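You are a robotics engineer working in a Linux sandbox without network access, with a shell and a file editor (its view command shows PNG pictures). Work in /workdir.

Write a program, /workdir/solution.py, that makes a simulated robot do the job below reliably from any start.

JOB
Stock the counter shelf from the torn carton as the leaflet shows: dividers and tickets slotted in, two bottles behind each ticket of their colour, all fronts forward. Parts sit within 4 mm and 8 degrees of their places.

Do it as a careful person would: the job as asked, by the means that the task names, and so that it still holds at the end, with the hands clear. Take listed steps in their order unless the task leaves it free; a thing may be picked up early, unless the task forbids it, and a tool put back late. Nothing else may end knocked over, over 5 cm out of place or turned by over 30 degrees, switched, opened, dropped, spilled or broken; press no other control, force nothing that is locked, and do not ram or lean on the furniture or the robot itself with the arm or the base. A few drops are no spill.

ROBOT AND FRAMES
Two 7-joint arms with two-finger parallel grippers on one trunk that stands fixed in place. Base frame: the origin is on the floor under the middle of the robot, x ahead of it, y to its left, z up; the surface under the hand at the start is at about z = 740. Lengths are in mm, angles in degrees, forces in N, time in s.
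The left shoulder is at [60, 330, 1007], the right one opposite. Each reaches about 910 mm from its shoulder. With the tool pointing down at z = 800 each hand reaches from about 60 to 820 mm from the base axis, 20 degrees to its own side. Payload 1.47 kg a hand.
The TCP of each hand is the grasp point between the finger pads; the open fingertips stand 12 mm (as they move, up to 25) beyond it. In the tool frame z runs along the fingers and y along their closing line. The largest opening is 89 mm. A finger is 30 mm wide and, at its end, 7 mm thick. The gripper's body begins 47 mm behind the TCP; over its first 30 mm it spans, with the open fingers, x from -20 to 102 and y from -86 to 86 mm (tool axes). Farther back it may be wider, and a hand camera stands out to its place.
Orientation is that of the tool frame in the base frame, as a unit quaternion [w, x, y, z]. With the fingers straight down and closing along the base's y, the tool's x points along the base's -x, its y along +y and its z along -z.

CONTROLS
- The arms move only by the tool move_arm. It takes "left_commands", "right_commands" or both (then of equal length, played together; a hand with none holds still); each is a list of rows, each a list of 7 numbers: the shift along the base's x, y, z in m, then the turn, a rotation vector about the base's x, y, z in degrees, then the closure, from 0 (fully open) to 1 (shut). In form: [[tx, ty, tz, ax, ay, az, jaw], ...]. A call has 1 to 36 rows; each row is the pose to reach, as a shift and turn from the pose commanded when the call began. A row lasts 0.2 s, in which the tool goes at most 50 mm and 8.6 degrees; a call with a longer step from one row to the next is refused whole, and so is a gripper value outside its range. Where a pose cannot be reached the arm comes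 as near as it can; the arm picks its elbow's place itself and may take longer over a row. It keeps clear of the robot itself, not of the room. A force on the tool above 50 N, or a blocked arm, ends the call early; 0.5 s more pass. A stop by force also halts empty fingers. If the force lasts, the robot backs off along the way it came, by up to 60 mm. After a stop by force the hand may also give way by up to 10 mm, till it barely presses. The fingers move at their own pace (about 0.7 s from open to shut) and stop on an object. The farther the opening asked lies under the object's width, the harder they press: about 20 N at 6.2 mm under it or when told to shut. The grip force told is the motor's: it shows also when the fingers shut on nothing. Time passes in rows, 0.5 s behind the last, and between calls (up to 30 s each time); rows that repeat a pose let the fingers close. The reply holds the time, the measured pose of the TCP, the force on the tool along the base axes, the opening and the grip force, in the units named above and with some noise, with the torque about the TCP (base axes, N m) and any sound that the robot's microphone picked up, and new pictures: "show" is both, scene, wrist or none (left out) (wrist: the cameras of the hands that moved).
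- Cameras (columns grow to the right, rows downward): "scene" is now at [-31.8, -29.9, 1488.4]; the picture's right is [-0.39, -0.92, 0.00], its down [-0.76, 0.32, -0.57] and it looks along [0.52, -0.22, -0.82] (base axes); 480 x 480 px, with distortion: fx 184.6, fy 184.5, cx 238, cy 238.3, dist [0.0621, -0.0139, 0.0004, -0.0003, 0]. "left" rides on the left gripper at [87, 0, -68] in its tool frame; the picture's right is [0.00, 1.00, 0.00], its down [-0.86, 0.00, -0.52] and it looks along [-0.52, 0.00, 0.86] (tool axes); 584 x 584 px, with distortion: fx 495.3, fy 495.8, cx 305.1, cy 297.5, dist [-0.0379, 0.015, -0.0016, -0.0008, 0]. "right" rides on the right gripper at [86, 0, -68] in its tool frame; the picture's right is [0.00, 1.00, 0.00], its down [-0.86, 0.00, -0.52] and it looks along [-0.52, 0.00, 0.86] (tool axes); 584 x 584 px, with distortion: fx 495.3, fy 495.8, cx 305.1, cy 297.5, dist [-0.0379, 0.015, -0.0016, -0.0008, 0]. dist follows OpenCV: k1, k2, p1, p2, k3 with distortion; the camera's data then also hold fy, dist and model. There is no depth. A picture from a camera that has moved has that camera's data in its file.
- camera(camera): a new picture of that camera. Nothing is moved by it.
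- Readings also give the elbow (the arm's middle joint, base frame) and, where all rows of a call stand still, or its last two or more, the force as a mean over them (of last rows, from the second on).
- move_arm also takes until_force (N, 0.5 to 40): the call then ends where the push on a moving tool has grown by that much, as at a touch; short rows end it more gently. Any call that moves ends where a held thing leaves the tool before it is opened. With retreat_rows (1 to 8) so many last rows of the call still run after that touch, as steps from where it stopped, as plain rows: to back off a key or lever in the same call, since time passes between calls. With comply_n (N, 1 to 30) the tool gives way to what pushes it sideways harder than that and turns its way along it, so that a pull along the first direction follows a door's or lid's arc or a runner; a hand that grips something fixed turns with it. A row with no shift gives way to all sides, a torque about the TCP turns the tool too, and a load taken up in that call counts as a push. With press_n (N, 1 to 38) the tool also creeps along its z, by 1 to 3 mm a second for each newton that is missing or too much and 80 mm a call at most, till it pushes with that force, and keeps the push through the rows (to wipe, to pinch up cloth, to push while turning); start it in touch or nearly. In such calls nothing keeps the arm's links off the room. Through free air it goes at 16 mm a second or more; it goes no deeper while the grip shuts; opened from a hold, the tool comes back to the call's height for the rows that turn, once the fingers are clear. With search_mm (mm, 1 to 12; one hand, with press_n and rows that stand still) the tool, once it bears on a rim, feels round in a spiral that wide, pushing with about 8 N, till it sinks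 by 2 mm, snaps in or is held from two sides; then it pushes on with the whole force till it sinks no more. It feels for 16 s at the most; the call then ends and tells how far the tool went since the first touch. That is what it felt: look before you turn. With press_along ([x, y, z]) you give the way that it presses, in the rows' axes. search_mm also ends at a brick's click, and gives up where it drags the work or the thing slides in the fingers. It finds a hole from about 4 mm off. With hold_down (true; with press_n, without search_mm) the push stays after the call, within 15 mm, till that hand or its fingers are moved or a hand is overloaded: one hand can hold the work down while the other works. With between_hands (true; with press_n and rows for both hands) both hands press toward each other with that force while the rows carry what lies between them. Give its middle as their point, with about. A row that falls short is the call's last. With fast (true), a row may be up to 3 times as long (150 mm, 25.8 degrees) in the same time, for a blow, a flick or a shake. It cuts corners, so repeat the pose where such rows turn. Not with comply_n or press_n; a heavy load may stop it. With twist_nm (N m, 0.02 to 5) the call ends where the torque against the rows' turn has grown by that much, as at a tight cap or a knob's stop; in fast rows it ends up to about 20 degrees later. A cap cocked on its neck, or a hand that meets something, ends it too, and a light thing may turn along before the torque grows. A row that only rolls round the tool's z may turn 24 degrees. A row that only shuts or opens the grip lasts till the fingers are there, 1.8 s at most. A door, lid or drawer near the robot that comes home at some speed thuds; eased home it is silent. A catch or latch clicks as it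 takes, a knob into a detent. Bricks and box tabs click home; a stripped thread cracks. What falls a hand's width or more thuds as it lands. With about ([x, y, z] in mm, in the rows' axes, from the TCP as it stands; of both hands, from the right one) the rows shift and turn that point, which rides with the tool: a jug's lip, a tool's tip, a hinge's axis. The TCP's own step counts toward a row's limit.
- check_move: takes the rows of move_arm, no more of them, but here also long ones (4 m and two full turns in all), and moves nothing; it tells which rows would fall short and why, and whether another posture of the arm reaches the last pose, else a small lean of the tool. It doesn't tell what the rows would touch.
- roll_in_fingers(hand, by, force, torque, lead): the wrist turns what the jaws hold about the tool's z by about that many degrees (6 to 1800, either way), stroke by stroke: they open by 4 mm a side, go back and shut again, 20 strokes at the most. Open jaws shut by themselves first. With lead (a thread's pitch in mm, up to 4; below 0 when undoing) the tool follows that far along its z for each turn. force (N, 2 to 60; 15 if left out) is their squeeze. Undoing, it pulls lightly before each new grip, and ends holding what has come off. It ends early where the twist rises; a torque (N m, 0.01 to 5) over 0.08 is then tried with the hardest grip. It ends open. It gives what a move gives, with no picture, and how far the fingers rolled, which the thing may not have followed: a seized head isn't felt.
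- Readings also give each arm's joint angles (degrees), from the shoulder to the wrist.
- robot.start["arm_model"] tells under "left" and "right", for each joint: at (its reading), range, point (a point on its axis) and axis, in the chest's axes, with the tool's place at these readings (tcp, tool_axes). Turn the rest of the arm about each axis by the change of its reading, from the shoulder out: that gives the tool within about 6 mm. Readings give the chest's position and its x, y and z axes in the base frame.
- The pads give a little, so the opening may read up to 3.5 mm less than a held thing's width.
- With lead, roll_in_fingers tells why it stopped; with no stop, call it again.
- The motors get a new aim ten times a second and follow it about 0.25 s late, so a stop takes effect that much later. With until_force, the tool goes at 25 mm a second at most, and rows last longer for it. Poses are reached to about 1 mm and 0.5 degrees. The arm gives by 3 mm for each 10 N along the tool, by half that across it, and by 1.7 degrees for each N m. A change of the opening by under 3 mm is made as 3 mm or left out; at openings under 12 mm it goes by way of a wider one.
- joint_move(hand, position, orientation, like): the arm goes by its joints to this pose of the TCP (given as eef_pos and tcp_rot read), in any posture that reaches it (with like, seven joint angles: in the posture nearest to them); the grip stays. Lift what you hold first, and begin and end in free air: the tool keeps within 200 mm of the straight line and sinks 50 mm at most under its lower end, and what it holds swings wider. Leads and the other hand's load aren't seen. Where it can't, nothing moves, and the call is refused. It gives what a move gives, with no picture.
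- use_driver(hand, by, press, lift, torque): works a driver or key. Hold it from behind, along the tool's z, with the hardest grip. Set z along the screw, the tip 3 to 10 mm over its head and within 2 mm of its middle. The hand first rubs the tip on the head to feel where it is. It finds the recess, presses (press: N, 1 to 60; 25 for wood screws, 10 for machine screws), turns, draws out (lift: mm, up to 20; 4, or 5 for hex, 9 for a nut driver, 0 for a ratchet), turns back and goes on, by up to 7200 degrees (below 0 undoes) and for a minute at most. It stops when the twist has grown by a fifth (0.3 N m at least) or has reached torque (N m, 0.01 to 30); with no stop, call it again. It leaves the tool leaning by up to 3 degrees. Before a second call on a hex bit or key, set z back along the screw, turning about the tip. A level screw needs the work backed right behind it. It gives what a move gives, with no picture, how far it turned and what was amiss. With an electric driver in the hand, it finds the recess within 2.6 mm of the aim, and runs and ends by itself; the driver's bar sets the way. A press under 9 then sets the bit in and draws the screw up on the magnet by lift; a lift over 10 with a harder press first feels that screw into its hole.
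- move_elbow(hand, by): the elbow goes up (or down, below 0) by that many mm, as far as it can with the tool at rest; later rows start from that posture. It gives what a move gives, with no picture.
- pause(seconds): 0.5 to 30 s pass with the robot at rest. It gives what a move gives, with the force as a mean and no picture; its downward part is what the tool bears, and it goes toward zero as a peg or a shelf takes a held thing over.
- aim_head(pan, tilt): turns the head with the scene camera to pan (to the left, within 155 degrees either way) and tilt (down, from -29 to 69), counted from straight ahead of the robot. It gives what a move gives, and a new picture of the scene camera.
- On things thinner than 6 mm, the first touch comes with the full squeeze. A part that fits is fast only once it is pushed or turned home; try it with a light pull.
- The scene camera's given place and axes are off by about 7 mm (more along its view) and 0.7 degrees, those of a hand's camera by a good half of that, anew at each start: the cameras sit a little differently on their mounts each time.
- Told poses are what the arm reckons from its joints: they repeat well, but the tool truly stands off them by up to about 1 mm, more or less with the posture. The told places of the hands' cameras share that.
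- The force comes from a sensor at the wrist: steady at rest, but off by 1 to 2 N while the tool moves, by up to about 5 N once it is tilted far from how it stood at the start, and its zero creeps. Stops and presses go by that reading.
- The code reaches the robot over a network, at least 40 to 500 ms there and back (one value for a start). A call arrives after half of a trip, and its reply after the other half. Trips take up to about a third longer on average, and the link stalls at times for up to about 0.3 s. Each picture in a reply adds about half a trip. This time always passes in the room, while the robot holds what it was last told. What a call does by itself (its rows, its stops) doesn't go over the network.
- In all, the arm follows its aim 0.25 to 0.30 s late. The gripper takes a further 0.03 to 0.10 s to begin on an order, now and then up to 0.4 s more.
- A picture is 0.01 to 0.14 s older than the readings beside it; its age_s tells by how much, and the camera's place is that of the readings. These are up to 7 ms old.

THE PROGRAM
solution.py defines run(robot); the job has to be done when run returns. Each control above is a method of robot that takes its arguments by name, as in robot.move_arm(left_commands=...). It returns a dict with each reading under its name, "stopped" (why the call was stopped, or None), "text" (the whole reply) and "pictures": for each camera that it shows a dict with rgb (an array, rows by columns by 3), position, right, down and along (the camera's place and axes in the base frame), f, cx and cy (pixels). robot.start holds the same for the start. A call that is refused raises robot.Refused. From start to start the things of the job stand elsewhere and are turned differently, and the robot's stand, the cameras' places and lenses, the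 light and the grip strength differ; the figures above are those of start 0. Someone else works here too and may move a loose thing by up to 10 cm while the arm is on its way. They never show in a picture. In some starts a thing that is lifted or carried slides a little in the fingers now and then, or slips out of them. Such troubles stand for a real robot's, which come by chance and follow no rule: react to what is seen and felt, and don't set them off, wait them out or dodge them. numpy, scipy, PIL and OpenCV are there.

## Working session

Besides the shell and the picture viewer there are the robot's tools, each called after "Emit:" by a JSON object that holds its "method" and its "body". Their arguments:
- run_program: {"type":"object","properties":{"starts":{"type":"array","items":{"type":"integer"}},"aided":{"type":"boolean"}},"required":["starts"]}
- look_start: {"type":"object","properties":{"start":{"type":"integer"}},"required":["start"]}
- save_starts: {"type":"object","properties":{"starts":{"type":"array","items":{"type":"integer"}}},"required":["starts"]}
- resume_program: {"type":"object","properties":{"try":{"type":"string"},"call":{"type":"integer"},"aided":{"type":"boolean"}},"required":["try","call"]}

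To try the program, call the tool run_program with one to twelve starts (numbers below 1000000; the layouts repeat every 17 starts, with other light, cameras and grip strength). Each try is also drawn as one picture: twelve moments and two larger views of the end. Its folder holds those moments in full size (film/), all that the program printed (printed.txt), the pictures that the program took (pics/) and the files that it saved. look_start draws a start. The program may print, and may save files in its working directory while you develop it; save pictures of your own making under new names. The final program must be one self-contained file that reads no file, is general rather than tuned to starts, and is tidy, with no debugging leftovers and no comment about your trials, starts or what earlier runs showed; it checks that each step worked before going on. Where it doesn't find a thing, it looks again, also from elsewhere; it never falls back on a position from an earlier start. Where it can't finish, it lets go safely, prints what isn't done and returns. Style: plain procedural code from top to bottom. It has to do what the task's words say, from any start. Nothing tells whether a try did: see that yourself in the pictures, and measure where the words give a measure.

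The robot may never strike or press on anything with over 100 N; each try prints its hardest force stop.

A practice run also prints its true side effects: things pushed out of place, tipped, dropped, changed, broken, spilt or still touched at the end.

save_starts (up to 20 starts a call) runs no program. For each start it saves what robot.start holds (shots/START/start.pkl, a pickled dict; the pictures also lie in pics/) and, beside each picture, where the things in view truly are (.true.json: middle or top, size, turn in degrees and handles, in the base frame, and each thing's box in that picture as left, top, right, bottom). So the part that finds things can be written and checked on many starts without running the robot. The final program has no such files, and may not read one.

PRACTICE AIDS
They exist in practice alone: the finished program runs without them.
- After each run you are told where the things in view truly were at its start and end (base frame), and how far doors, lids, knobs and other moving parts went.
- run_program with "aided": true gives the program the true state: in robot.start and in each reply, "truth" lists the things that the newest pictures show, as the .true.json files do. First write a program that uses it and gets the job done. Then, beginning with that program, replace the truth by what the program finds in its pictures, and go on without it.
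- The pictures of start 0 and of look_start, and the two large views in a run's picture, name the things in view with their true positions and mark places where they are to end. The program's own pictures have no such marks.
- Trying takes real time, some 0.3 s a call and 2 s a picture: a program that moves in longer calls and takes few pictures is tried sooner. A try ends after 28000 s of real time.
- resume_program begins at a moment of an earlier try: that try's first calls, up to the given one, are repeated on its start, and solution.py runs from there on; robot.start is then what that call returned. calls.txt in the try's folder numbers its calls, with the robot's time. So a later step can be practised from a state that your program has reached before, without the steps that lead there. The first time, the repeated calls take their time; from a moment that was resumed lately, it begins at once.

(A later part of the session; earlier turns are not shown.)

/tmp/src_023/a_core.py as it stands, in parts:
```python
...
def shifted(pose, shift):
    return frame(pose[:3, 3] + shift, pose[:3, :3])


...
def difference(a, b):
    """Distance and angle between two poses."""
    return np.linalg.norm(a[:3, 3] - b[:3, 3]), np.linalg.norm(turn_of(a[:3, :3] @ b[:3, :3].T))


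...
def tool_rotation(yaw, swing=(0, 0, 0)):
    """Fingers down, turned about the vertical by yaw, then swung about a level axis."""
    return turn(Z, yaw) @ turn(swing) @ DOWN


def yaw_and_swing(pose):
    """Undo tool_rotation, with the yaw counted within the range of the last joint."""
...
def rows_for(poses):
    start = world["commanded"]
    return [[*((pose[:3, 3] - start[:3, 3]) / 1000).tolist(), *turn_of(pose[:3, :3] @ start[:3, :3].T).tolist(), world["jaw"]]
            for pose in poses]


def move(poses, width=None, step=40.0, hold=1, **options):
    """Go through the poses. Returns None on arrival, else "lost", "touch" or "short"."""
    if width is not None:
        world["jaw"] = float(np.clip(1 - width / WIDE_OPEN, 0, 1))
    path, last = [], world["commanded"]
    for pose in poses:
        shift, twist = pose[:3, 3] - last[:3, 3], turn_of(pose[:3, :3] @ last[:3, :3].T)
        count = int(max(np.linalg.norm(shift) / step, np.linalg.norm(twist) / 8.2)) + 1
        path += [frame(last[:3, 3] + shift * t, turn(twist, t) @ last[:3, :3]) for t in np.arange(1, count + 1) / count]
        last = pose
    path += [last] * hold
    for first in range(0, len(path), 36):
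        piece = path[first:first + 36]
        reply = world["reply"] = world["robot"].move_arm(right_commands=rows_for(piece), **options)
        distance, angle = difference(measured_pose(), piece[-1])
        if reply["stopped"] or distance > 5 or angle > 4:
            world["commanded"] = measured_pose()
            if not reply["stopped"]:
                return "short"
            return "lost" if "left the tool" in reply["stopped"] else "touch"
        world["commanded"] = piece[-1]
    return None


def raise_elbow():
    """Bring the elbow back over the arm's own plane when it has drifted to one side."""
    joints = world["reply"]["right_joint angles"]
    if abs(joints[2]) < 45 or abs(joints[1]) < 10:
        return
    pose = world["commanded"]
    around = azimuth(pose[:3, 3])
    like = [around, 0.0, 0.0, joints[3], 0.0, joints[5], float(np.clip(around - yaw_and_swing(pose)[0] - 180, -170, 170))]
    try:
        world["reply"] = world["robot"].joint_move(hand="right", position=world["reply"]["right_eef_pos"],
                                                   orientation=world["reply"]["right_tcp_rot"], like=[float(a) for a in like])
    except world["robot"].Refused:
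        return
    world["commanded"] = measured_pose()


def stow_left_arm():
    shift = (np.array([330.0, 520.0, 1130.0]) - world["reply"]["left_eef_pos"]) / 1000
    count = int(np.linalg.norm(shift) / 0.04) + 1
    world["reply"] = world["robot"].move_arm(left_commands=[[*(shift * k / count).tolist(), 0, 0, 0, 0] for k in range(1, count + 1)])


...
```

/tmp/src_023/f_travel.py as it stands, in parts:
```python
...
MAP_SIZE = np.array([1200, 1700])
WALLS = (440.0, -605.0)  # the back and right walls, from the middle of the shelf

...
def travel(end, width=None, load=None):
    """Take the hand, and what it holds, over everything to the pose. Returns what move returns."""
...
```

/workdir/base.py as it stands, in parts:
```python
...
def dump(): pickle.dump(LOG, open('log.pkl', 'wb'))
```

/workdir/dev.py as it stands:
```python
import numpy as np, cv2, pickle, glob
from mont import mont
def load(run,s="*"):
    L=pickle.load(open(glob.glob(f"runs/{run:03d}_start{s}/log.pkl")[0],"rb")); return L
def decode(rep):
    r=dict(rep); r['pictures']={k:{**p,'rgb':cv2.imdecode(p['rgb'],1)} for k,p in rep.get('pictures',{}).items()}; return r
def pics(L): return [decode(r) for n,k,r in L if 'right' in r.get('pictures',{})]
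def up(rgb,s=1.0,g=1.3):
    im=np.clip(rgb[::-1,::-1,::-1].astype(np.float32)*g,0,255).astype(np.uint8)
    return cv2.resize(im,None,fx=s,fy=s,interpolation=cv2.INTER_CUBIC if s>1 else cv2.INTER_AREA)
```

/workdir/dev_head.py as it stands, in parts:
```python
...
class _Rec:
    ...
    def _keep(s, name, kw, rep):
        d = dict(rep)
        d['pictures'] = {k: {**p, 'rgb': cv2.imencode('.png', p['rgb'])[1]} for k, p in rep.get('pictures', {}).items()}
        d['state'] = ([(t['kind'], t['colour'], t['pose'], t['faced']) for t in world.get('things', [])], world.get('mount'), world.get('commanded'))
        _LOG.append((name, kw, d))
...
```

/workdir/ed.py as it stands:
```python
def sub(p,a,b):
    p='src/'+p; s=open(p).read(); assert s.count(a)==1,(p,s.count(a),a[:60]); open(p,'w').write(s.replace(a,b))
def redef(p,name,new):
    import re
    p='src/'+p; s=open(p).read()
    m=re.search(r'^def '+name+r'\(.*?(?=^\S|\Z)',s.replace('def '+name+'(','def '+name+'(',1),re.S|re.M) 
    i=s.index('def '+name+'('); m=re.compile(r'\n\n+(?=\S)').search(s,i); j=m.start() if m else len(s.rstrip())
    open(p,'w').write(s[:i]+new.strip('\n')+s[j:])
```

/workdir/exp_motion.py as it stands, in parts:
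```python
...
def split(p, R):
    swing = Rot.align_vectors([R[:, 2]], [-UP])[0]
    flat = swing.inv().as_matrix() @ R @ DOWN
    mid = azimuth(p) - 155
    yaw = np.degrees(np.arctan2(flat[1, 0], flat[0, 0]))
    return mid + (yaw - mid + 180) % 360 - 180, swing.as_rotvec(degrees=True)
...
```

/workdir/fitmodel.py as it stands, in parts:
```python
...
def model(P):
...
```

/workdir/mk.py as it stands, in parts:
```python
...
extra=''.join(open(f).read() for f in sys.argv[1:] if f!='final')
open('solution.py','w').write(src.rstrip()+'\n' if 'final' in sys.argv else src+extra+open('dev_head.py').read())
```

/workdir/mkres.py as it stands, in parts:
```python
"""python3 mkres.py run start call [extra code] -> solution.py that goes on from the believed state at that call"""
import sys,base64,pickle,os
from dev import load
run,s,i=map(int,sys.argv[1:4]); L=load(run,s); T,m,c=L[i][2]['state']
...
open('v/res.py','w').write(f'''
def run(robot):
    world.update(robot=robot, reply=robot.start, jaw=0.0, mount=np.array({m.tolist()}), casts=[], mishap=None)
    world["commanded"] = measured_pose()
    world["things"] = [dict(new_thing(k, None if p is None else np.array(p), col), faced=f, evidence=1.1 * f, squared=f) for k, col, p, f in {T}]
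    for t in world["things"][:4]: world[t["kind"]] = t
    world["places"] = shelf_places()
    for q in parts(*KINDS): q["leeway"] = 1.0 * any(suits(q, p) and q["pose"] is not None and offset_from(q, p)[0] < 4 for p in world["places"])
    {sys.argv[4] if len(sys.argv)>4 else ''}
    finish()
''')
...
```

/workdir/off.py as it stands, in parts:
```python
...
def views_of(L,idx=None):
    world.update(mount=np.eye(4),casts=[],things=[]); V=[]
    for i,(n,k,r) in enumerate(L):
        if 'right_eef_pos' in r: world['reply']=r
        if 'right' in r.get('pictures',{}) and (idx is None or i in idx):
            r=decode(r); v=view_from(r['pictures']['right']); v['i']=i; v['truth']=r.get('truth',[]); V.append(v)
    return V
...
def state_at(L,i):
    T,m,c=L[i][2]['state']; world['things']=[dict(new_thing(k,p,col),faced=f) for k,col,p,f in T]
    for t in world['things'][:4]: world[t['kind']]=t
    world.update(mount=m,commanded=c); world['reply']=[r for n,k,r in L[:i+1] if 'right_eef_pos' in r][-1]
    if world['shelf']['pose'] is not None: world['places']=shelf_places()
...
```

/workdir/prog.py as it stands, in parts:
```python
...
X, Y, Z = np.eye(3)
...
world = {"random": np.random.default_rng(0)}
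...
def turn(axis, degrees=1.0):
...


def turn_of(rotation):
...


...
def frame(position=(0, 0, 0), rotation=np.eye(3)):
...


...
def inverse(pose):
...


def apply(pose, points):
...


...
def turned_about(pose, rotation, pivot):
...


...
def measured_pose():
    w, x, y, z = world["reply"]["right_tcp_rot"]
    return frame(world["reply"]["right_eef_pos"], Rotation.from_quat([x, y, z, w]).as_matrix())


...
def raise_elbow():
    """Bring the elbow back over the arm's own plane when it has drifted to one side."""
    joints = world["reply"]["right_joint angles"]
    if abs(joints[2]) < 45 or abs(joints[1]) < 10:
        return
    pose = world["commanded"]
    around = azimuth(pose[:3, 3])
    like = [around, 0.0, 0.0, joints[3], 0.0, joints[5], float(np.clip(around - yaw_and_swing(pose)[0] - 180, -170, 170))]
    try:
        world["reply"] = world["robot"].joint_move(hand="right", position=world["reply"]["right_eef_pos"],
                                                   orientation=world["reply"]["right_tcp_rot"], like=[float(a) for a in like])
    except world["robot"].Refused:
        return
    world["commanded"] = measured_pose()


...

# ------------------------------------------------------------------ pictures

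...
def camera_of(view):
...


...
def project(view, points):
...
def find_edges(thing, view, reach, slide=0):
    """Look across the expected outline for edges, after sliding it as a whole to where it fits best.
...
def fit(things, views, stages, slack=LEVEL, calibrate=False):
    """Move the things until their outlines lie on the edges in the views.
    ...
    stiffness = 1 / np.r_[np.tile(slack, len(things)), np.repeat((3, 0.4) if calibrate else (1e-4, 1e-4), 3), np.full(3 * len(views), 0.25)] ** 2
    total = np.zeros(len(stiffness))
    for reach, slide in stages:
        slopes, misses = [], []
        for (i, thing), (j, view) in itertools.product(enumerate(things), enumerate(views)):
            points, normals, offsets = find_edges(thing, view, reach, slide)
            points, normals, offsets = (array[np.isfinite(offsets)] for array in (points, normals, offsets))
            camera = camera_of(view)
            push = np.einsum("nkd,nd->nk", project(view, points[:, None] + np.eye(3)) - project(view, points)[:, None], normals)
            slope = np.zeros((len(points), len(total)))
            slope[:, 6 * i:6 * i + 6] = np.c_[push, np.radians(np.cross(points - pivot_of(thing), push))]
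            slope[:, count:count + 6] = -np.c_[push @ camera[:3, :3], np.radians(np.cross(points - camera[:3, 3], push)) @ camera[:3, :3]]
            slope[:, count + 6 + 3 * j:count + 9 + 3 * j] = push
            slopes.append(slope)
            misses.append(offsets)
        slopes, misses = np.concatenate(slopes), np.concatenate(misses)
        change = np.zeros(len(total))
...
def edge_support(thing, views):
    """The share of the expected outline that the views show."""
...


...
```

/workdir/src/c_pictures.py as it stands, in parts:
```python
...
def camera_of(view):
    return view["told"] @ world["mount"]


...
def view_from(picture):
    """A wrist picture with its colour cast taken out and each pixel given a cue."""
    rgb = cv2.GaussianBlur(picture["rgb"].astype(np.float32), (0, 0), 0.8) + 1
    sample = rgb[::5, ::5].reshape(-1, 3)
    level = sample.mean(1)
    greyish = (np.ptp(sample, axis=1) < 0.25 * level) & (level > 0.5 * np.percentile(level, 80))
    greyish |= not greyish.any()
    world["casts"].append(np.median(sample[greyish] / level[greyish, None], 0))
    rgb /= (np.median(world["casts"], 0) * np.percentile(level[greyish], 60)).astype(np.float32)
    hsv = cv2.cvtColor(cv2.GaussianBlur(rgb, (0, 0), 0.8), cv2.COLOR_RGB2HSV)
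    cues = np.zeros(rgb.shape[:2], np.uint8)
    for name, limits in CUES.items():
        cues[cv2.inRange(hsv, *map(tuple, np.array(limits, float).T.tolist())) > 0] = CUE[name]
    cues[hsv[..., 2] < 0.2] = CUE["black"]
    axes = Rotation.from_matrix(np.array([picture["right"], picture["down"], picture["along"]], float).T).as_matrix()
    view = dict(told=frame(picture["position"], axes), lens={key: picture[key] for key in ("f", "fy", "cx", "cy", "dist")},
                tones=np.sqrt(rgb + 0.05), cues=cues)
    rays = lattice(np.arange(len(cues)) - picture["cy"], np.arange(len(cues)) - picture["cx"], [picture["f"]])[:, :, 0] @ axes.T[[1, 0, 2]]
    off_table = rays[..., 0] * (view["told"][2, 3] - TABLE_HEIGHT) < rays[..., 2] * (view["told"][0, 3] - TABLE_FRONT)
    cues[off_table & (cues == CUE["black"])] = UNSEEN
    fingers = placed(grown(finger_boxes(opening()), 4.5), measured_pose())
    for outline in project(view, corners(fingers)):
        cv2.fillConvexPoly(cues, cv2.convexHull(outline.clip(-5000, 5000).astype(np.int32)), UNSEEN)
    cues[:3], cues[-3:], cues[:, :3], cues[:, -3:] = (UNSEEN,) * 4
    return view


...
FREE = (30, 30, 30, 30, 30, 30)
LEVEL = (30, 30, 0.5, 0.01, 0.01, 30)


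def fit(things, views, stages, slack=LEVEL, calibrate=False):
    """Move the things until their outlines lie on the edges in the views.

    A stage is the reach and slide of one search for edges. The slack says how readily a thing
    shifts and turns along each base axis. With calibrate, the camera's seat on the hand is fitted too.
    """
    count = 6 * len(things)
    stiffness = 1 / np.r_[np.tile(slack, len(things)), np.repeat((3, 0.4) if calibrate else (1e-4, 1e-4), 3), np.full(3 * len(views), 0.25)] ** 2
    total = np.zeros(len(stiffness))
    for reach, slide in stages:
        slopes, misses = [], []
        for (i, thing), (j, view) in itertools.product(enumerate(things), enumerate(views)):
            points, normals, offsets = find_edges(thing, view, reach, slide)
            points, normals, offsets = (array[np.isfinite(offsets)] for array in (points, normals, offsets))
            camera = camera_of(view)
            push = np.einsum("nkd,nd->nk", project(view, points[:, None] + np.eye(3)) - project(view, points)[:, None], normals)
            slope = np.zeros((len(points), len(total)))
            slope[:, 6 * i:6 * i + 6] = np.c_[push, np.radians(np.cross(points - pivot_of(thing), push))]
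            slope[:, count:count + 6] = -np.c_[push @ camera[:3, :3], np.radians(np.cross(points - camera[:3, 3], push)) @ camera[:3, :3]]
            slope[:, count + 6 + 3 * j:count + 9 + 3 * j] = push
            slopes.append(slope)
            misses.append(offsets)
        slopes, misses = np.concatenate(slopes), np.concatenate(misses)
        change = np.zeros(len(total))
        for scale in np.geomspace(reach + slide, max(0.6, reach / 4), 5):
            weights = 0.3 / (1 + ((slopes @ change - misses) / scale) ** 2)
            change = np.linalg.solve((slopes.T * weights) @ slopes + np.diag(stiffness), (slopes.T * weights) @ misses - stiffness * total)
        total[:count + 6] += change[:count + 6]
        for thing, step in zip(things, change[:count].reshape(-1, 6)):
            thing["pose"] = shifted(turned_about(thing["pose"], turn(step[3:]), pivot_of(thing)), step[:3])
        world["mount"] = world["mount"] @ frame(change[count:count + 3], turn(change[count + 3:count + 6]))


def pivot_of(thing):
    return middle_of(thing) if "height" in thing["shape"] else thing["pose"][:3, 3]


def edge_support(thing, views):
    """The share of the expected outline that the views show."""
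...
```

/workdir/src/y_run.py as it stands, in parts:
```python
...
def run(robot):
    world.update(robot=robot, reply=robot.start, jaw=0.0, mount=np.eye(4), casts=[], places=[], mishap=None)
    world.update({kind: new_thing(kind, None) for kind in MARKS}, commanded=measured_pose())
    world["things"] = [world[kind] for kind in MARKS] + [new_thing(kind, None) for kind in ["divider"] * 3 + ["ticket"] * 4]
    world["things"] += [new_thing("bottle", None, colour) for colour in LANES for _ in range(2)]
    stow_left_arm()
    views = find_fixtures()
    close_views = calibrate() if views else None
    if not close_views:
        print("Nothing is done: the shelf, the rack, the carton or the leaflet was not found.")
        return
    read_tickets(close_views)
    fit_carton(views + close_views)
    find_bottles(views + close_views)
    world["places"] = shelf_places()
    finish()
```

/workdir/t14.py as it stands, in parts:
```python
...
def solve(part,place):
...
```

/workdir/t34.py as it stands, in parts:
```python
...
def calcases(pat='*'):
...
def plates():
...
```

```bash
cd /workdir && cat > t35.py <<'E'
from t34 import *
for name,L,V,rough in calcases(*sys.argv[1:]):
    F=[world['shelf'],world['rack']]; plates(); m0=world['mount']; print(name)
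    for v in V[:20]:
        world['mount']=m0; s0=[edge_support(f,[v]) for f in F]
        A=[]
        for st in ((4,6),(3,0),(2,0),(2,0)):
            J=[];R=[]
            for f in F:
                p,n,o=find_edges(f,v,*st); ok=np.isfinite(o); p,n,o=p[ok],n[ok],o[ok]
                if not len(p): continue
                push=np.einsum("nkd,nd->nk",project(v,p[:,None]+np.eye(3))-project(v,p)[:,None],n); c=camera_of(v)
                J.append(-np.c_[push@c[:3,:3],np.radians(np.cross(p-c[:3,3],push))@c[:3,:3]]); R.append(o)
            J,R=np.concatenate(J),np.concatenate(R); x=np.zeros(6)
            for sc in (3,2,1,.7):
                w=1/(1+((J@x-R)/sc)**2); x=np.linalg.solve((J.T*w)@J+np.eye(6)*.1,(J.T*w)@R)
            world['mount']=world['mount']@frame(x[:3],turn(x[3:]))
        d=inverse(m0)@world['mount']; c0=v['told']@m0; c1=camera_of(v); tg=apply(c0,Z*300); e=apply(c1,Z*300)-tg
        r=[r for n,k,r in L[:v['i']] if 'right_eef_pos' in r][-1]; pic=L[v['i']][2]['pictures']['right']
        print(v['i'],np.round(s0,2),np.round([edge_support(f,[v]) for f in F],2),'dcam',(c1-c0)[:3,3].round(1),turn_of(c1[:3,:3]@c0[:3,:3].T).round(2),'at300',e.round(1),'j',np.round(r['right_joint angles']).astype(int),'age',pic.get('age_s'))
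E
python3 t35.py '024_start11[01]' | sed 's/  */ /g;s/\[ /[/g'
```

```text
024_start110
34 [0.86 0.72] [0.86 0.72] dcam [-0.2 -0.3 -0.5] [0.07 0.01 -0.02] at300 [-0.2 0.1 -0.4] j [18 24 -24 82 10 76 64] age 0.052
36 [0.85 0.84] [0.85 0.85] dcam [-0. -0.1 -0.4] [0.06 -0.01 -0.05] at300 [0. 0.2 -0.5] j [14 34 -8 65 5 81 -4] age 0.048
38 [0.86 0.8 ] [0.86 0.8 ] dcam [-0.2 0.4 -0. ] [-0.02 -0.02 0.03] at300 [-0.1 0.3 0. ] j [13 17 6 90 -2 73 -71] age 0.037
40 [0.96 0.86] [0.97 0.86] dcam [0.4 -0.1 0.6] [-0.03 0.08 0.02] at300 [0. -0.1 0.4] j [5 2 9 110 0 69 -146] age 0.026
42 [0.71 0.91] [0.73 0.93] dcam [-0.2 -1.3 0.8] [0.23 0.01 0.09] at300 [-0.2 -0. 0.7] j [29 34 16 66 -9 82 -126] age 0.026
44 [0.83 0.82] [0.82 0.83] dcam [0.9 -1.1 -0.4] [0.06 0.12 -0.1 ] at300 [0.1 -0.8 -0.6] j [38 45 4 48 -3 78 -50] age 0.021
46 [0. 0.86] [0. 0.82] dcam [2.5 0.4 -1.1] [-0.13 0.37 -0.1 ] at300 [0.7 -0. -0.4] j [35 46 -8 48 7 74 18] age 0.032
48 [0.01 0.51] [0.86 0.86] dcam [-0. -0.5 -1.5] [0.08 0.22 -0.04] at300 [-0.4 -0.3 -1.2] j [28 29 -16 93 43 60 81] age 0.028
50 [0.6 0.71] [0.84 0.87] dcam [0.7 -0.9 -1.3] [0.06 0.15 -0.1 ] at300 [-0.2 -0.8 -1.7] j [52 51 -3 48 -19 75 -30] age 0.053
52 [0. 0.69] [0. 0.94] dcam [-1.3 -0.8 -0.3] [0.08 -0.06 0.24] at300 [-1.5 0.5 0.1] j [34 8 8 127 -36 23 -123] age 0.031
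54 [0. 0.42] [0. 0.78] dcam [1.2 -1.5 -1.8] [0.14 0.34 -0.14] at300 [-0.4 -0.5 -0.9] j [40 56 -12 50 10 75 30] age 0.046
56 [0.04 0.55] [0.85 0.84] dcam [0.1 -0.6 -1.4] [0.09 0.27 -0.05] at300 [-0.4 -0.4 -1. ] j [27 29 -16 93 43 60 81] age 0.034
58 [0.57 0.67] [0.85 0.84] dcam [1. -0.7 -1.7] [0.04 0.17 -0.11] at300 [-0.1 -0.7 -2. ] j [53 52 -6 48 -18 75 -31] age 0.022
60 [0. 0.64] [0. 0.95] dcam [-1.7 -0.4 -0.2] [0.06 -0.07 0.21] at300 [-1.8 0.7 0.2] j [35 8 6 127 -36 23 -123] age 0.05
62 [0. 0.27] [0. 0.77] dcam [1.5 -1.3 -1.8] [0.09 0.35 -0.1 ] at300 [-0. -0.6 -0.8] j [41 56 -14 50 12 75 30] age 0.025
70 [0.52 0.64] [0.74 0.64] dcam [-0.2 -1.3 -1.7] [0.17 0.25 -0.08] at300 [-0.5 -0.9 -0.9] j [16 26 -34 96 43 77 59] age 0.048
72 [0.5 0.64] [0.72 0.85] dcam [0.8 -1.1 -0.9] [0.19 0.21 -0.13] at300 [-0.3 -0.6 -1.8] j [41 52 -8 47 -17 97 -54] age 0.054
74 [0.81 0.58] [0.84 0.87] dcam [-1.3 0.4 0.5] [-0.1 0.01 0.15] at300 [-1. 0.8 0.7] j [45 -2 -8 130 -39 47 -86] age 0.054
76 [0. 0.7] [0. 0.9] dcam [-1.6 -0.6 -0.9] [0.1 -0.12 0.19] at300 [-1.6 0.4 -0.2] j [46 12 -1 121 -35 26 -121] age 0.03
78 [0.45 0.64] [0.65 0.88] dcam [-0.3 -1.3 -1.3] [0.06 0.09 -0.03] at300 [-0.7 -1.2 -1.7] j [60 55 -12 46 -16 74 -42] age 0.043
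024_start111
34 [0.85 0.75] [0.87 0.77] dcam [-1.3 -0.1 0.1] [0. -0.25 -0.02] at300 [-0.2 -0.1 -0.1] j [12 23 -16 82 6 76 65] age 0.126
36 [0.92 0.81] [0.88 0.81] dcam [-0.9 0.2 -0. ] [-0.03 -0.14 0.01] at300 [-0.2 0. -0.4] j [9 34 -1 65 0 81 -2] age 0.096
38 [0.9 0.78] [0.91 0.67] dcam [-0.6 0.2 -0.3] [-0.08 -0.08 0.02] at300 [-0.2 -0.2 -0. ] j [7 18 13 90 -4 73 -70] age 0.1
40 [0.93 0.87] [0.93 0.87] dcam [0.1 0.5 0.1] [-0.07 -0.01 -0.01] at300 [0.1 0.2 0.2] j [-2 2 16 110 0 69 -146] age 0.104
42 [0.73 0.86] [0.75 0.87] dcam [-1. -0.2 0. ] [0.05 -0.13 0.03] at300 [-0.4 0.1 0.4] j [25 34 23 68 -13 81 -124] age 0.109
44 [0.83 0.86] [0.84 0.88] dcam [-0.2 0.1 -0.3] [-0.06 -0.04 -0. ] at300 [-0. -0.2 -0.2] j [35 45 9 48 -7 78 -48] age 0.102
46 [0. 0.83] [0. 0.81] dcam [0.6 1.1 0.1] [-0.16 0.04 -0.04] at300 [0.4 0.3 0.2] j [33 45 -3 48 2 74 20] age 0.101
48 [0.07 0.9 ] [0.84 0.91] dcam [-0.9 0.6 -0.1] [0.03 -0.07 -0.05] at300 [-0.5 0.7 0.1] j [21 28 -8 93 39 58 83] age 0.127
50 [0.85 0.89] [0.86 0.85] dcam [-0.1 -0.2 -0.1] [-0.08 -0.09 -0.04] at300 [0.1 -0.5 0.3] j [49 51 3 48 -24 76 -29] age 0.113
52 [0. 0.95] [0. 0.95] dcam [-0.6 0.1 -0.5] [0. -0.19 0.01] at300 [-0.1 0.1 0.3] j [28 8 14 127 -38 24 -122] age 0.111
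54 [0. 0.72] [0. 0.76] dcam [-0.2 -0.3 -0.8] [0.09 0.08 -0.06] at300 [-0.6 0.3 -0.6] j [36 56 -4 49 4 75 34] age 0.11
63 [0.73 0.7 ] [0.76 0.69] dcam [-0.7 0.3 -0.6] [0.1 -0.11 -0.04] at300 [-0.3 0.6 -0.2] j [9 24 -24 96 39 75 61] age 0.102
65 [0.74 0.74] [0.74 0.86] dcam [-0.4 -0.9 0.2] [0.04 -0.01 0.01] at300 [-0.4 -0.8 0. ] j [39 52 -4 47 -21 97 -52] age 0.106
67 [0.79 0.78] [0.87 0.89] dcam [0.2 0.3 -0. ] [-0.1 -0.07 -0.07] at300 [0.2 -0.2 0.5] j [36 -2 2 130 -38 46 -87] age 0.121
69 [0. 0.88] [0. 0.91] dcam [-0.3 0. -0.4] [0.07 -0.23 -0.03] at300 [0.3 0.1 0.7] j [38 12 8 120 -37 26 -119] age 0.127
71 [0.61 0.83] [0.62 0.91] dcam [-0.7 -0.2 0. ] [-0.04 -0.2 0.01] at300 [-0. -0.3 0.6] j [58 53 -6 49 -22 73 -39] age 0.116
73 [0. 0.69] [0. 0.89] dcam [-0.8 0.2 -0.4] [0.06 -0.03 -0.03] at300 [-0.6 0.4 -0.2] j [31 31 -16 90 43 58 85] age 0.107
75 [0. 0.79] [0. 0.79] dcam [-0. -0.4 0.1] [0.08 0.01 -0.04] at300 [-0.1 0.1 0.2] j [43 57 -10 48 6 71 36] age 0.101
84 [0.56 0.62] [0.64 0.6 ] dcam [-0.9 0.9 -0.1] [0.03 -0.18 -0.02] at300 [-0.4 1. 0.1] j [9 30 -35 90 44 83 53] age 0.125
86 [0.8 0. ] [0.82 0. ] dcam [-0.7 0.3 -0.2] [-0.12 -0.07 0.09] at300 [-0.2 -0.3 0. ] j [30 48 -20 48 2 93 -28] age 0.102
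```

```bash
cd /workdir && python3 - <<'E'
import pickle
L=pickle.load(open('cal/024_start110.pkl','rb'))
r=L[0][2]; print(r.keys()); import pprint; pprint.pprint(r['arm_model']['right'],width=200,compact=True); print(r['chest position'],r['chest axes'])
E
cat > t36.py <<'E'
from t34 import *
def joint_lines(model,joints,chest):
    pose=chest.copy(); out=[]
    for j,q in zip(model['joints'],joints):
        p,a=np.array(j['point'],float),np.array(j['axis'],float)
        out.append((apply(pose,p),pose[:3,:3]@a)); pose=pose@turned_about(np.eye(4),turn(a,q-j['at']),p)
    return out,pose
if __name__=='__main__':
  D={}
  for name,L,V,rough in calcases(*sys.argv[1:]):
    F=[world['shelf'],world['rack']]
    for _ in range(2): plates(); fit(F,V[:7],((3,4),(3,0),(2,0),(2,0)),calibrate=True)
    m0=world['mount']; fp=[f['pose'] for f in F]; rows=[]
    for v in V:
        if v['i']>V[6]['i']:
            state_at(L,v['i']+1); F=[world['shelf'],world['rack']]
            for f,p in zip(F,fp): f['pose']=p
        world['mount']=m0; c0=camera_of(v)
        for st in ((4,6),(3,0),(2,0),(2,0)):
            J=[];R=[];W=[]
            for k,f in enumerate(F):
                p,n,o=find_edges(f,v,*st); ok=np.isfinite(o); p,n,o=p[ok],n[ok],o[ok]
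                if not len(p): continue
                push=np.einsum("nkd,nd->nk",project(v,p[:,None]+np.eye(3))-project(v,p)[:,None],n); c=camera_of(v)
                J.append(-np.c_[push@c[:3,:3],np.radians(np.cross(p-c[:3,3],push))@c[:3,:3]]); R.append(o); W.append((np.full(len(o),k),p,push))
            if not J: break
            J,R=np.concatenate(J),np.concatenate(R); x=np.zeros(6)
            for sc in (3,2,1,.7):
                w=1/(1+((J@x-R)/sc)**2); x=np.linalg.solve((J.T*w)@J+np.eye(6)*.1,(J.T*w)@R)
            last=inverse(m0)@world['mount']; world['mount']=world['mount']@frame(x[:3],turn(x[3:]))
        if not len(J) or len(R)<150: continue
        r=[r for n,k,r in L[:v['i']] if 'right_eef_pos' in r][-1]
        k,p,push=(np.concatenate(a) for a in zip(*W))
        rows.append(dict(i=v['i'],cam=c0,J=J,R=R+J@np.r_[last[:3,3],turn_of(last[:3,:3])],w=w,k=k,p=p,push=push,joints=r['right_joint angles']))
    pickle.dump((rows,fp,L[0][2]['arm_model']['right'],m0),open(f'/tmp/lin_{name}.pkl','wb'))
E
(python3 t36.py '02[14]*' & python3 t36.py '0[12][37]*'; wait); ls /tmp/lin_* | wc -l
```

```text
dict_keys(['stopped', 'text', 'time_s', 'left_eef_pos', 'left_tcp_rot', 'left_wrist_force', 'left_ft_torque', 'left_gripper_width', 'left_grasp_force', 'left_joint angles', 'left_elbow', 'right_eef_pos', 'right_tcp_rot', 'right_wrist_force', 'right_ft_torque', 'right_gripper_width', 'right_grasp_force', 'right_joint angles', 'right_elbow', 'chest position', 'chest axes', 'head pan, tilt', 'pictures', 'arm_model', 'state'])
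{'at': [83.79, -27.23, -49.3, 117.14, -20.19, 81.99, -138.94],
 'axis': [[0.0, 0.0, 1.0], [-0.9941, 0.1081, 0.0], [-0.0495, -0.4548, 0.8892], [-0.5754, 0.7407, 0.3468], [0.7491, 0.6475, -0.1401], [-0.6534, 0.757, 0.0055], [-0.0041, 0.0037, -1.0]],
 'point': [[60.0, -330.0, 0.0], [60.0, -330.0, 0.0], [45.5, -463.3, 260.5], [88.4, -437.3, 276.2], [370.4, -229.4, 300.1], [370.4, -229.4, 300.1], [427.5, -179.4, 203.1]],
 'range': [[-175.0, 175.0], [-116.0, 118.0], [-175.0, 175.0], [-3.0, 181.0], [-175.0, 175.0], [-95.0, 178.0], [-175.0, 175.0]],
 'slides': [False, False, False, False, False, False, False],
 'tcp': [426.9, -178.8, 53.3],
 'tool_axes': [[-1.0, 0.0046, 0.0041], [0.0046, 1.0, 0.0037], [-0.0041, 0.0037, -1.0]]}
[0.1, 0.1, 1006.9] [[1.0, 0.0004, 0.0], [-0.0004, 1.0, 0.0], [0.0, 0.0, 1.0]]
0Traceback (most recent call last):
  File "/workdir/t36.py", line 16, in <module>
    state_at(L,v['i']+1); F=[world['shelf'],world['rack']]
    ~~~~~~~~^^^^^^^^^^^^
  File "/workdir/off.py", line 46, in state_at
    T,m,c=L[i][2]['state']; world['things']=[dict(new_thing(k,p,col),faced=f) for k,col,p,f in T]
          ~^^^
IndexError: list index out of range
Traceback (most recent call last):
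  File "/workdir/t36.py", line 16, in <module>
    state_at(L,v['i']+1); F=[world['shelf'],world['rack']]
    ~~~~~~~~^^^^^^^^^^^^
  File "/workdir/off.py", line 46, in state_at
    T,m,c=L[i][2]['state']; world['things']=[dict(new_thing(k,p,col),faced=f) for k,col,p,f in T]
          ~^^^
IndexError: list index out of range
ls: cannot access '/tmp/lin_*': No such file or directory
```

```bash
cd /workdir && sed -i "s/state_at(L,v\['i'\]+1)/state_at(L,v['i'])/" t36.py && (python3 t36.py '02[14]*' & python3 t36.py '0[12][37]*'; wait); cat > t37.py <<'E'
from off import *
import glob,pickle,sys
def lines(model,joints):
    pose=frame((0,0,1007)); P=[];A=[]
    for p,a,at,q in zip(model['point'],model['axis'],model['at'],joints):
        p,a=np.array(p),np.array(a); P.append(apply(pose,p)); A.append(pose[:3,:3]@a); pose=pose@turned_about(np.eye(4),turn(a,q-at),p)
    return np.array(P),np.array(A),apply(pose,model['tcp'])
def design(r,fp,model):
    n=len(r['R']); f=np.zeros((n,8))
    for k in (0,1):
        m=r['k']==k; f[m,4*k:4*k+4]=np.c_[r['push'][m],np.radians(np.cross(r['p'][m]-fp[k][:3,3],r['push'][m]))[:,2]]
    P,A,tcp=lines(model,r['joints'])
    q=np.array([-np.sum(np.radians(np.cross(a,r['p']-p))*r['push'],1) for p,a in zip(P,A)]).T
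    tau=np.array([np.cross(tcp-p,-Z)@a for p,a in zip(P,A)])/500
    return np.c_[f,r['J']],q,q*tau,-r['push']
def run(rows,fp,model,use,train,sq=0.1):
    D=[design(r,fp,model) for r in rows]
    M=[np.concatenate([d[0]]+[d[u] for u in use],1) for d in D]
    pri=np.r_[np.tile([30,30,2,30],2),[5]*3,[.5]*3,[sq]*7*len(use)]
    H=np.diag(1/pri**2); g=0; eff=[]
    for m,d,r in zip(M,D,rows):
        w=r['w']*.3; T=d[3]; S=np.linalg.inv((T.T*w)@T+np.eye(3)/.25**2); eff.append((w,T))
        if r['i']<=train:
            B=(m.T*w)@T; H=H+(m.T*w)@m-B@S@B.T; g=g+(m.T*w)@r['R']-B@S@(T.T*w)@r['R']
    x=np.linalg.solve(H,g); e=[]
    for m,r,(w,T) in zip(M,rows,eff):
        e.append(np.linalg.solve((T.T*w)@T+np.eye(3),(T.T*w)@(r['R']-m@x)))
    return x,np.array(e)
if __name__=='__main__':
  tot=[]
  for f in sorted(glob.glob('/tmp/lin_*')):
    rows,fp,model,m0=pickle.load(open(f,'rb')); first=rows[6]['i']; late=np.array([r['i']>first for r in rows]); o=[]
    for use,train in (((),first),((),999),((1,),first),((1,),999),((2,),999),((1,2),999)):
        x,e=run(rows,fp,model,use,train); o.append(np.sqrt((e[late]**2).sum(1).mean()))
        if use==(1,) and train==999: X=x
    tot.append(o); e=lambda P,o: (P[:2,3]-o+25)%50-25
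    print(f[9:-4],len(rows),np.round(o,2),'q',X[14:].round(2),'shelf',(e(fp[0],(15,0))+X[:2]).round(1),(fp[0][2,3]+X[2]-740).round(1))
  print(np.mean(tot,0).round(2))
E
python3 t37.py | sed 's/  */ /g;s/\[ /[/g'
```

```text
017_start0 31 [0.92 0.8 0.93 0.76 0.79 0.7 ] q [-0. -0.21 0.02 0.18 0.04 0. -0.07] shelf [-1. 1.1] 0.3
017_start4 31 [0.91 0.83 0.9 0.78 0.79 0.76] q [-0. -0.03 -0.05 -0.01 0.1 -0.01 -0.05] shelf [-1.1 -0.1] -0.8
017_start7 30 [0.64 0.46 0.76 0.44 0.41 0.41] q [0. -0.06 -0.02 -0. -0.01 -0.02 -0.01] shelf [0.1 -1.4] -0.5
017_start9 31 [0.38 0.33 0.32 0.27 0.34 0.27] q [-0. -0.03 0. -0.01 0.04 -0.01 0. ] shelf [1.1 1.1] -1.0
021_start1 31 [0.6 0.39 0.57 0.36 0.39 0.35] q [0. 0.01 -0.05 0.03 0.03 -0.02 -0. ] shelf [0.3 1.7] -1.4
021_start10 31 [0.48 0.35 0.41 0.32 0.35 0.32] q [-0. -0.04 0.03 0.01 0.03 -0.01 -0. ] shelf [0.1 1.5] -0.6
021_start5 31 [0.92 0.79 0.98 0.77 0.78 0.7 ] q [-0. -0.13 0.01 0.14 0.05 -0.03 -0.06] shelf [-1.2 1.3] -0.1
023_start100 31 [0.71 0.32 0.7 0.29 0.31 0.29] q [-0. -0.03 0.03 -0.03 -0. 0.02 0. ] shelf [-0.9 -0.3] -1.3
023_start101 31 [0.74 0.6 0.67 0.48 0.58 0.48] q [-0. -0.02 0.07 -0.01 0.06 -0.01 -0. ] shelf [0.8 0.9] -1.1
023_start102 31 [0.59 0.51 0.52 0.41 0.48 0.38] q [-0. 0.06 0.1 -0. -0.02 -0.04 -0. ] shelf [0.8 1.2] -1.1
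023_start103 31 [0.54 0.39 0.46 0.33 0.4 0.33] q [-0. -0.08 0.11 0.05 -0.01 -0.05 0. ] shelf [0.9 1.9] -0.7
023_start104 31 [0.91 0.58 0.44 0.32 0.36 0.31] q [0. -0.03 -0.04 0.08 0.07 0.09 0. ] shelf [0.5 -0.2] -0.8
023_start105 31 [0.86 0.7 0.54 0.39 0.67 0.37] q [-0. -0.14 0.1 0.08 0.09 -0.03 -0. ] shelf [-0.7 0.2] -0.8
024_start107 31 [0.51 0.37 0.38 0.28 0.34 0.28] q [-0. -0.06 0.04 0.06 0.02 0. 0. ] shelf [1.2 1. ] -1.2
024_start108 31 [0.57 0.43 0.44 0.32 0.39 0.31] q [0. -0.03 0. 0.03 -0.04 -0.07 0. ] shelf [0.1 -0.2] -0.9
024_start109 30 [0.49 0.41 0.56 0.39 0.41 0.39] q [-0. -0.04 0.01 0.04 0.02 -0. 0. ] shelf [0.6 0.7] -0.5
024_start110 31 [1.7 1.3 1.06 0.38 1.11 0.33] q [-0. 0.07 0.49 0.07 -0.1 -0.13 0.01] shelf [0.3 4.3] -0.3
024_start111 31 [0.54 0.43 0.58 0.41 0.42 0.4 ] q [0. -0.05 -0.03 0. -0.01 -0.01 0.01] shelf [0.7 0.8] -0.6
024_start112 31 [0.67 0.37 0.64 0.37 0.36 0.35] q [-0. -0.1 0.04 -0. 0.07 0.02 -0. ] shelf [-0.5 0.5] -1.0
024_start120 31 [0.89 0.42 0.56 0.33 0.35 0.33] q [-0. -0.01 0.02 0.05 -0.01 0.04 0.01] shelf [-0.1 1.1] -0.9
[0.73 0.54 0.62 0.42 0.5 0.4 ]
```

```bash
cd /workdir && grep -c "joint \[" runs/02[34]*/printed.txt | tr '\n' ' '; python3 - <<'E'
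from ed import *
redef('a_core.py','measured_pose','''
def joint_axes():
    """For each joint, a point on its axis and that axis, as the arm stands now."""
    model, pose, axes = world["arm"], frame(world["reply"]["chest position"]), []
    for point, axis, at, angle in zip(model["point"], model["axis"], model["at"], world["reply"]["right_joint angles"]):
        axes.append((apply(pose, point), pose[:3, :3] @ axis))
        pose = pose @ turned_about(np.eye(4), turn(axis, angle - at), np.array(point))
    points, directions = np.array(axes).transpose(1, 0, 2)
    return np.c_[np.radians(np.cross(points, directions)), directions]


def correction(axes):
    """What takes the hand from its told pose to its true one, given the small errors in the joints' zeros."""
    motion = world["zeros"] @ axes
    return frame(motion[:3], turn(motion[3:]))


def measured_pose():
    w, x, y, z = world["reply"]["right_tcp_rot"]
    return correction(joint_axes()) @ frame(world["reply"]["right_eef_pos"], Rotation.from_quat([x, y, z, w]).as_matrix())
''')
sub('a_core.py','''"""For each joint, a point on its axis and that axis, as the arm stands now."""''','''"""For each joint as the arm stands now, the shift at the origin and the turn that one degree of it gives."""''')
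sub('a_core.py','''        piece = path[first:first + 36]
        reply = world["reply"] = world["robot"].move_arm(right_commands=rows_for(piece), **options)
        distance, angle = difference(measured_pose(), piece[-1])
''','''        piece, before = path[first:first + 36], correction(joint_axes())
        reply = world["reply"] = world["robot"].move_arm(right_commands=rows_for(piece), **options)
        world["commanded"] = correction(joint_axes()) @ inverse(before) @ piece[-1]
        distance, angle = difference(measured_pose(), world["commanded"])
''')
sub('a_core.py','''        world["commanded"] = piece[-1]
''','')
s=open('src/a_core.py').read(); i=s.index('def raise_elbow'); j=s.index('def stow_left_arm'); open('src/a_core.py','w').write(s[:i]+s[j:])
open('src/f_travel.py','a').write('''def raise_elbow():
    """Bring the elbow back over the arm's own plane when it has drifted to one side. The hand swings wide meanwhile, so it first goes high and clear."""
    joints = world["reply"]["right_joint angles"]
    if abs(joints[2]) < 45 or abs(joints[1]) < 10:
        return
    yaw = np.clip(yaw_and_swing(world["commanded"])[0], -290, -40)
    travel(frame(CLEAR_SPOT, tool_rotation(yaw)))
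    if np.linalg.norm(measured_pose()[:3, 3] - CLEAR_SPOT) > 50:
        return
    try:
        world["reply"] = world["robot"].joint_move(hand="right", position=world["reply"]["right_eef_pos"], orientation=world["reply"]["right_tcp_rot"],
                                                   like=[0.0, -10.0, 0.0, 105.0, 0.0, 80.0, float(-yaw - 180)])
    except world["robot"].Refused:
        return
    world["commanded"] = measured_pose()


''')
sub('f_travel.py','''WALLS = (''','''CLEAR_SPOT = np.array([480.0, -330.0, 1130.0])
WALLS = (''')
sub('c_pictures.py','''    return view["told"] @ world["mount"]''','''    return correction(view["axes"]) @ view["told"] @ world["mount"]''')
sub('c_pictures.py','''view = dict(told=frame(picture["position"], axes), lens=''','''view = dict(told=frame(picture["position"], axes), axes=joint_axes(), lens=''')
redef('c_pictures.py','fit','''
def fit(things, views, stages, slack=LEVEL, calibrate=False):
    """Move the things until their outlines lie on the edges in the views.

    A stage is the reach and slide of one search for edges. The slack says how readily a thing shifts and
    turns along each base axis. With calibrate, the camera's seat on the hand and the joints' zeros are fitted too.
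    """
    count = 6 * len(things)
    shared = count + 13 * calibrate
    stiffness = 1 / np.r_[np.tile(slack, len(things)), ARM_SLACK * calibrate, np.full(3 * len(views), 0.25)] ** 2
    total = np.zeros(len(stiffness))
    for reach, slide in stages:
        slopes, misses = [], []
        for (i, thing), (j, view) in itertools.product(enumerate(things), enumerate(views)):
            points, normals, offsets = find_edges(thing, view, reach, slide)
            points, normals, offsets = (array[np.isfinite(offsets)] for array in (points, normals, offsets))
            push = np.einsum("nkd,nd->nk", project(view, points[:, None] + np.eye(3)) - project(view, points)[:, None], normals)
            slope = np.zeros((len(points), len(total)))
            slope[:, 6 * i:6 * i + 6] = np.c_[push, np.radians(np.cross(points - pivot_of(thing), push))]
            slope[:, shared + 3 * j:shared + 3 * j + 3] = push
            if calibrate:
                camera = camera_of(view)
                slope[:, count:shared] = -np.c_[push @ camera[:3, :3], np.radians(np.cross(points - camera[:3, 3], push)) @ camera[:3, :3],
                                                np.c_[push, np.radians(np.cross(points, push))] @ view["axes"].T]
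            slopes.append(slope)
            misses.append(offsets)
        slopes, misses = np.concatenate(slopes), np.concatenate(misses)
        change = np.zeros(len(total))
        for scale in np.geomspace(reach + slide, max(0.6, reach / 4), 5):
            weights = 0.3 / (1 + ((slopes @ change - misses) / scale) ** 2)
            change = np.linalg.solve((slopes.T * weights) @ slopes + np.diag(stiffness), (slopes.T * weights) @ misses - stiffness * total)
        total[:shared] += change[:shared]
        for thing, step in zip(things, change[:count].reshape(-1, 6)):
            thing["pose"] = shifted(turned_about(thing["pose"], turn(step[3:]), pivot_of(thing)), step[:3])
        if calibrate:
            seat_shift, seat_turn, zeros = np.split(change[count:shared], (3, 6))
            world.update(mount=world["mount"] @ frame(seat_shift, turn(seat_turn)), zeros=world["zeros"] + zeros)
''')
sub('c_pictures.py','''LEVEL = (30, 30, 0.5, 0.01, 0.01, 30)
''','''LEVEL = (30, 30, 0.5, 0.01, 0.01, 30)
ARM_SLACK = (3, 3, 3, 0.4, 0.4, 0.4) + (0.01, 0.1, 0.15, 0.1, 0.1, 0.1, 0.01)
''')
sub('y_run.py','jaw=0.0, mount=np.eye(4), casts','arm=robot.start["arm_model"]["right"], jaw=0.0, mount=np.eye(4), zeros=np.zeros(7),\n                 casts')
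s=open('dev_head.py').read(); s=s.replace("world.get('mount'), world.get('commanded'))","world.get('mount'), world.get('commanded')); d['zeros'] = world.get('zeros')"); open('dev_head.py','w').write(s)
s=open('off.py').read()
s=s.replace("world.update(mount=np.eye(4),casts=[],things=[]); V=[]","world.update(mount=np.eye(4),zeros=np.zeros(7),casts=[],things=[]); V=[]\n    if 'arm_model' in L[0][2]: world['arm']=L[0][2]['arm_model']['right']")
s=s.replace("    world.update(mount=m,commanded=c);","    z=L[i][2].get('zeros'); world.update(mount=m,commanded=c,zeros=np.zeros(7) if z is None else z);")
open('off.py','w').write(s)
s=open('mkres.py').read()
s=s.replace("jaw=0.0, mount=np.array({m.tolist()}),","jaw=0.0, mount=np.array({m.tolist()}), arm={L[0][2]['arm_model']['right']}, zeros=np.array({L[i][2].get('zeros',np.zeros(7)).tolist()}),").replace("import sys,","import numpy as np,sys,")
open('mkres.py','w').write(s)
E
tail -c 300 src/f_travel.py | cat -A | tail -5; python3 mk.py; python3 - <<'E'
from off import *
L=load(24,110); views_of(L,[2]); 
for q in ([0,-10,0,105,0,80,0],[0,-5,0,100,0,85,0],[0,0,0,98,0,82,0]):
    m=world['arm']; pose=frame((0,0,1007))
    for p,a,at,ang in zip(m['point'],m['axis'],m['at'],q): pose=pose@turned_about(np.eye(4),turn(a,ang-at),np.array(p))
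    print(apply(pose,m['tcp']).round(),(pose[:3,:3]@np.array(m['tool_axes']).T).round(2).tolist())
E
```

```text
runs/023_start100/printed.txt:7 runs/023_start101/printed.txt:16 runs/023_start102/printed.txt:6 runs/023_start103/printed.txt:8 runs/023_start104/printed.txt:8 runs/023_start105/printed.txt:6 runs/024_start106/printed.txt:4 runs/024_start107/printed.txt:5 runs/024_start108/printed.txt:3 runs/024_start109/printed.txt:5 runs/024_start110/printed.txt:25 runs/024_start111/printed.txt:3 runs/024_start112/printed.txt:6 runs/024_start113/printed.txt:5 runs/024_start114/printed.txt:5 runs/024_start115/printed.txt:3 runs/024_start116/printed.txt:4 runs/024_start120/printed.txt:7     except world["robot"].Refused:$
        return$
    world["commanded"] = measured_pose()$
$
$
[ 506. -330. 1113.] [[1.0, 0.0, 0.09], [0.0, -1.0, 0.0], [0.09, -0.0, -1.0]]
[ 511. -330. 1104.] [[1.0, 0.0, 0.0], [0.0, -1.0, 0.0], [0.0, 0.0, -1.0]]
[ 538. -330. 1082.] [[1.0, 0.0, 0.0], [0.0, -1.0, 0.0], [0.0, -0.0, -1.0]]
```

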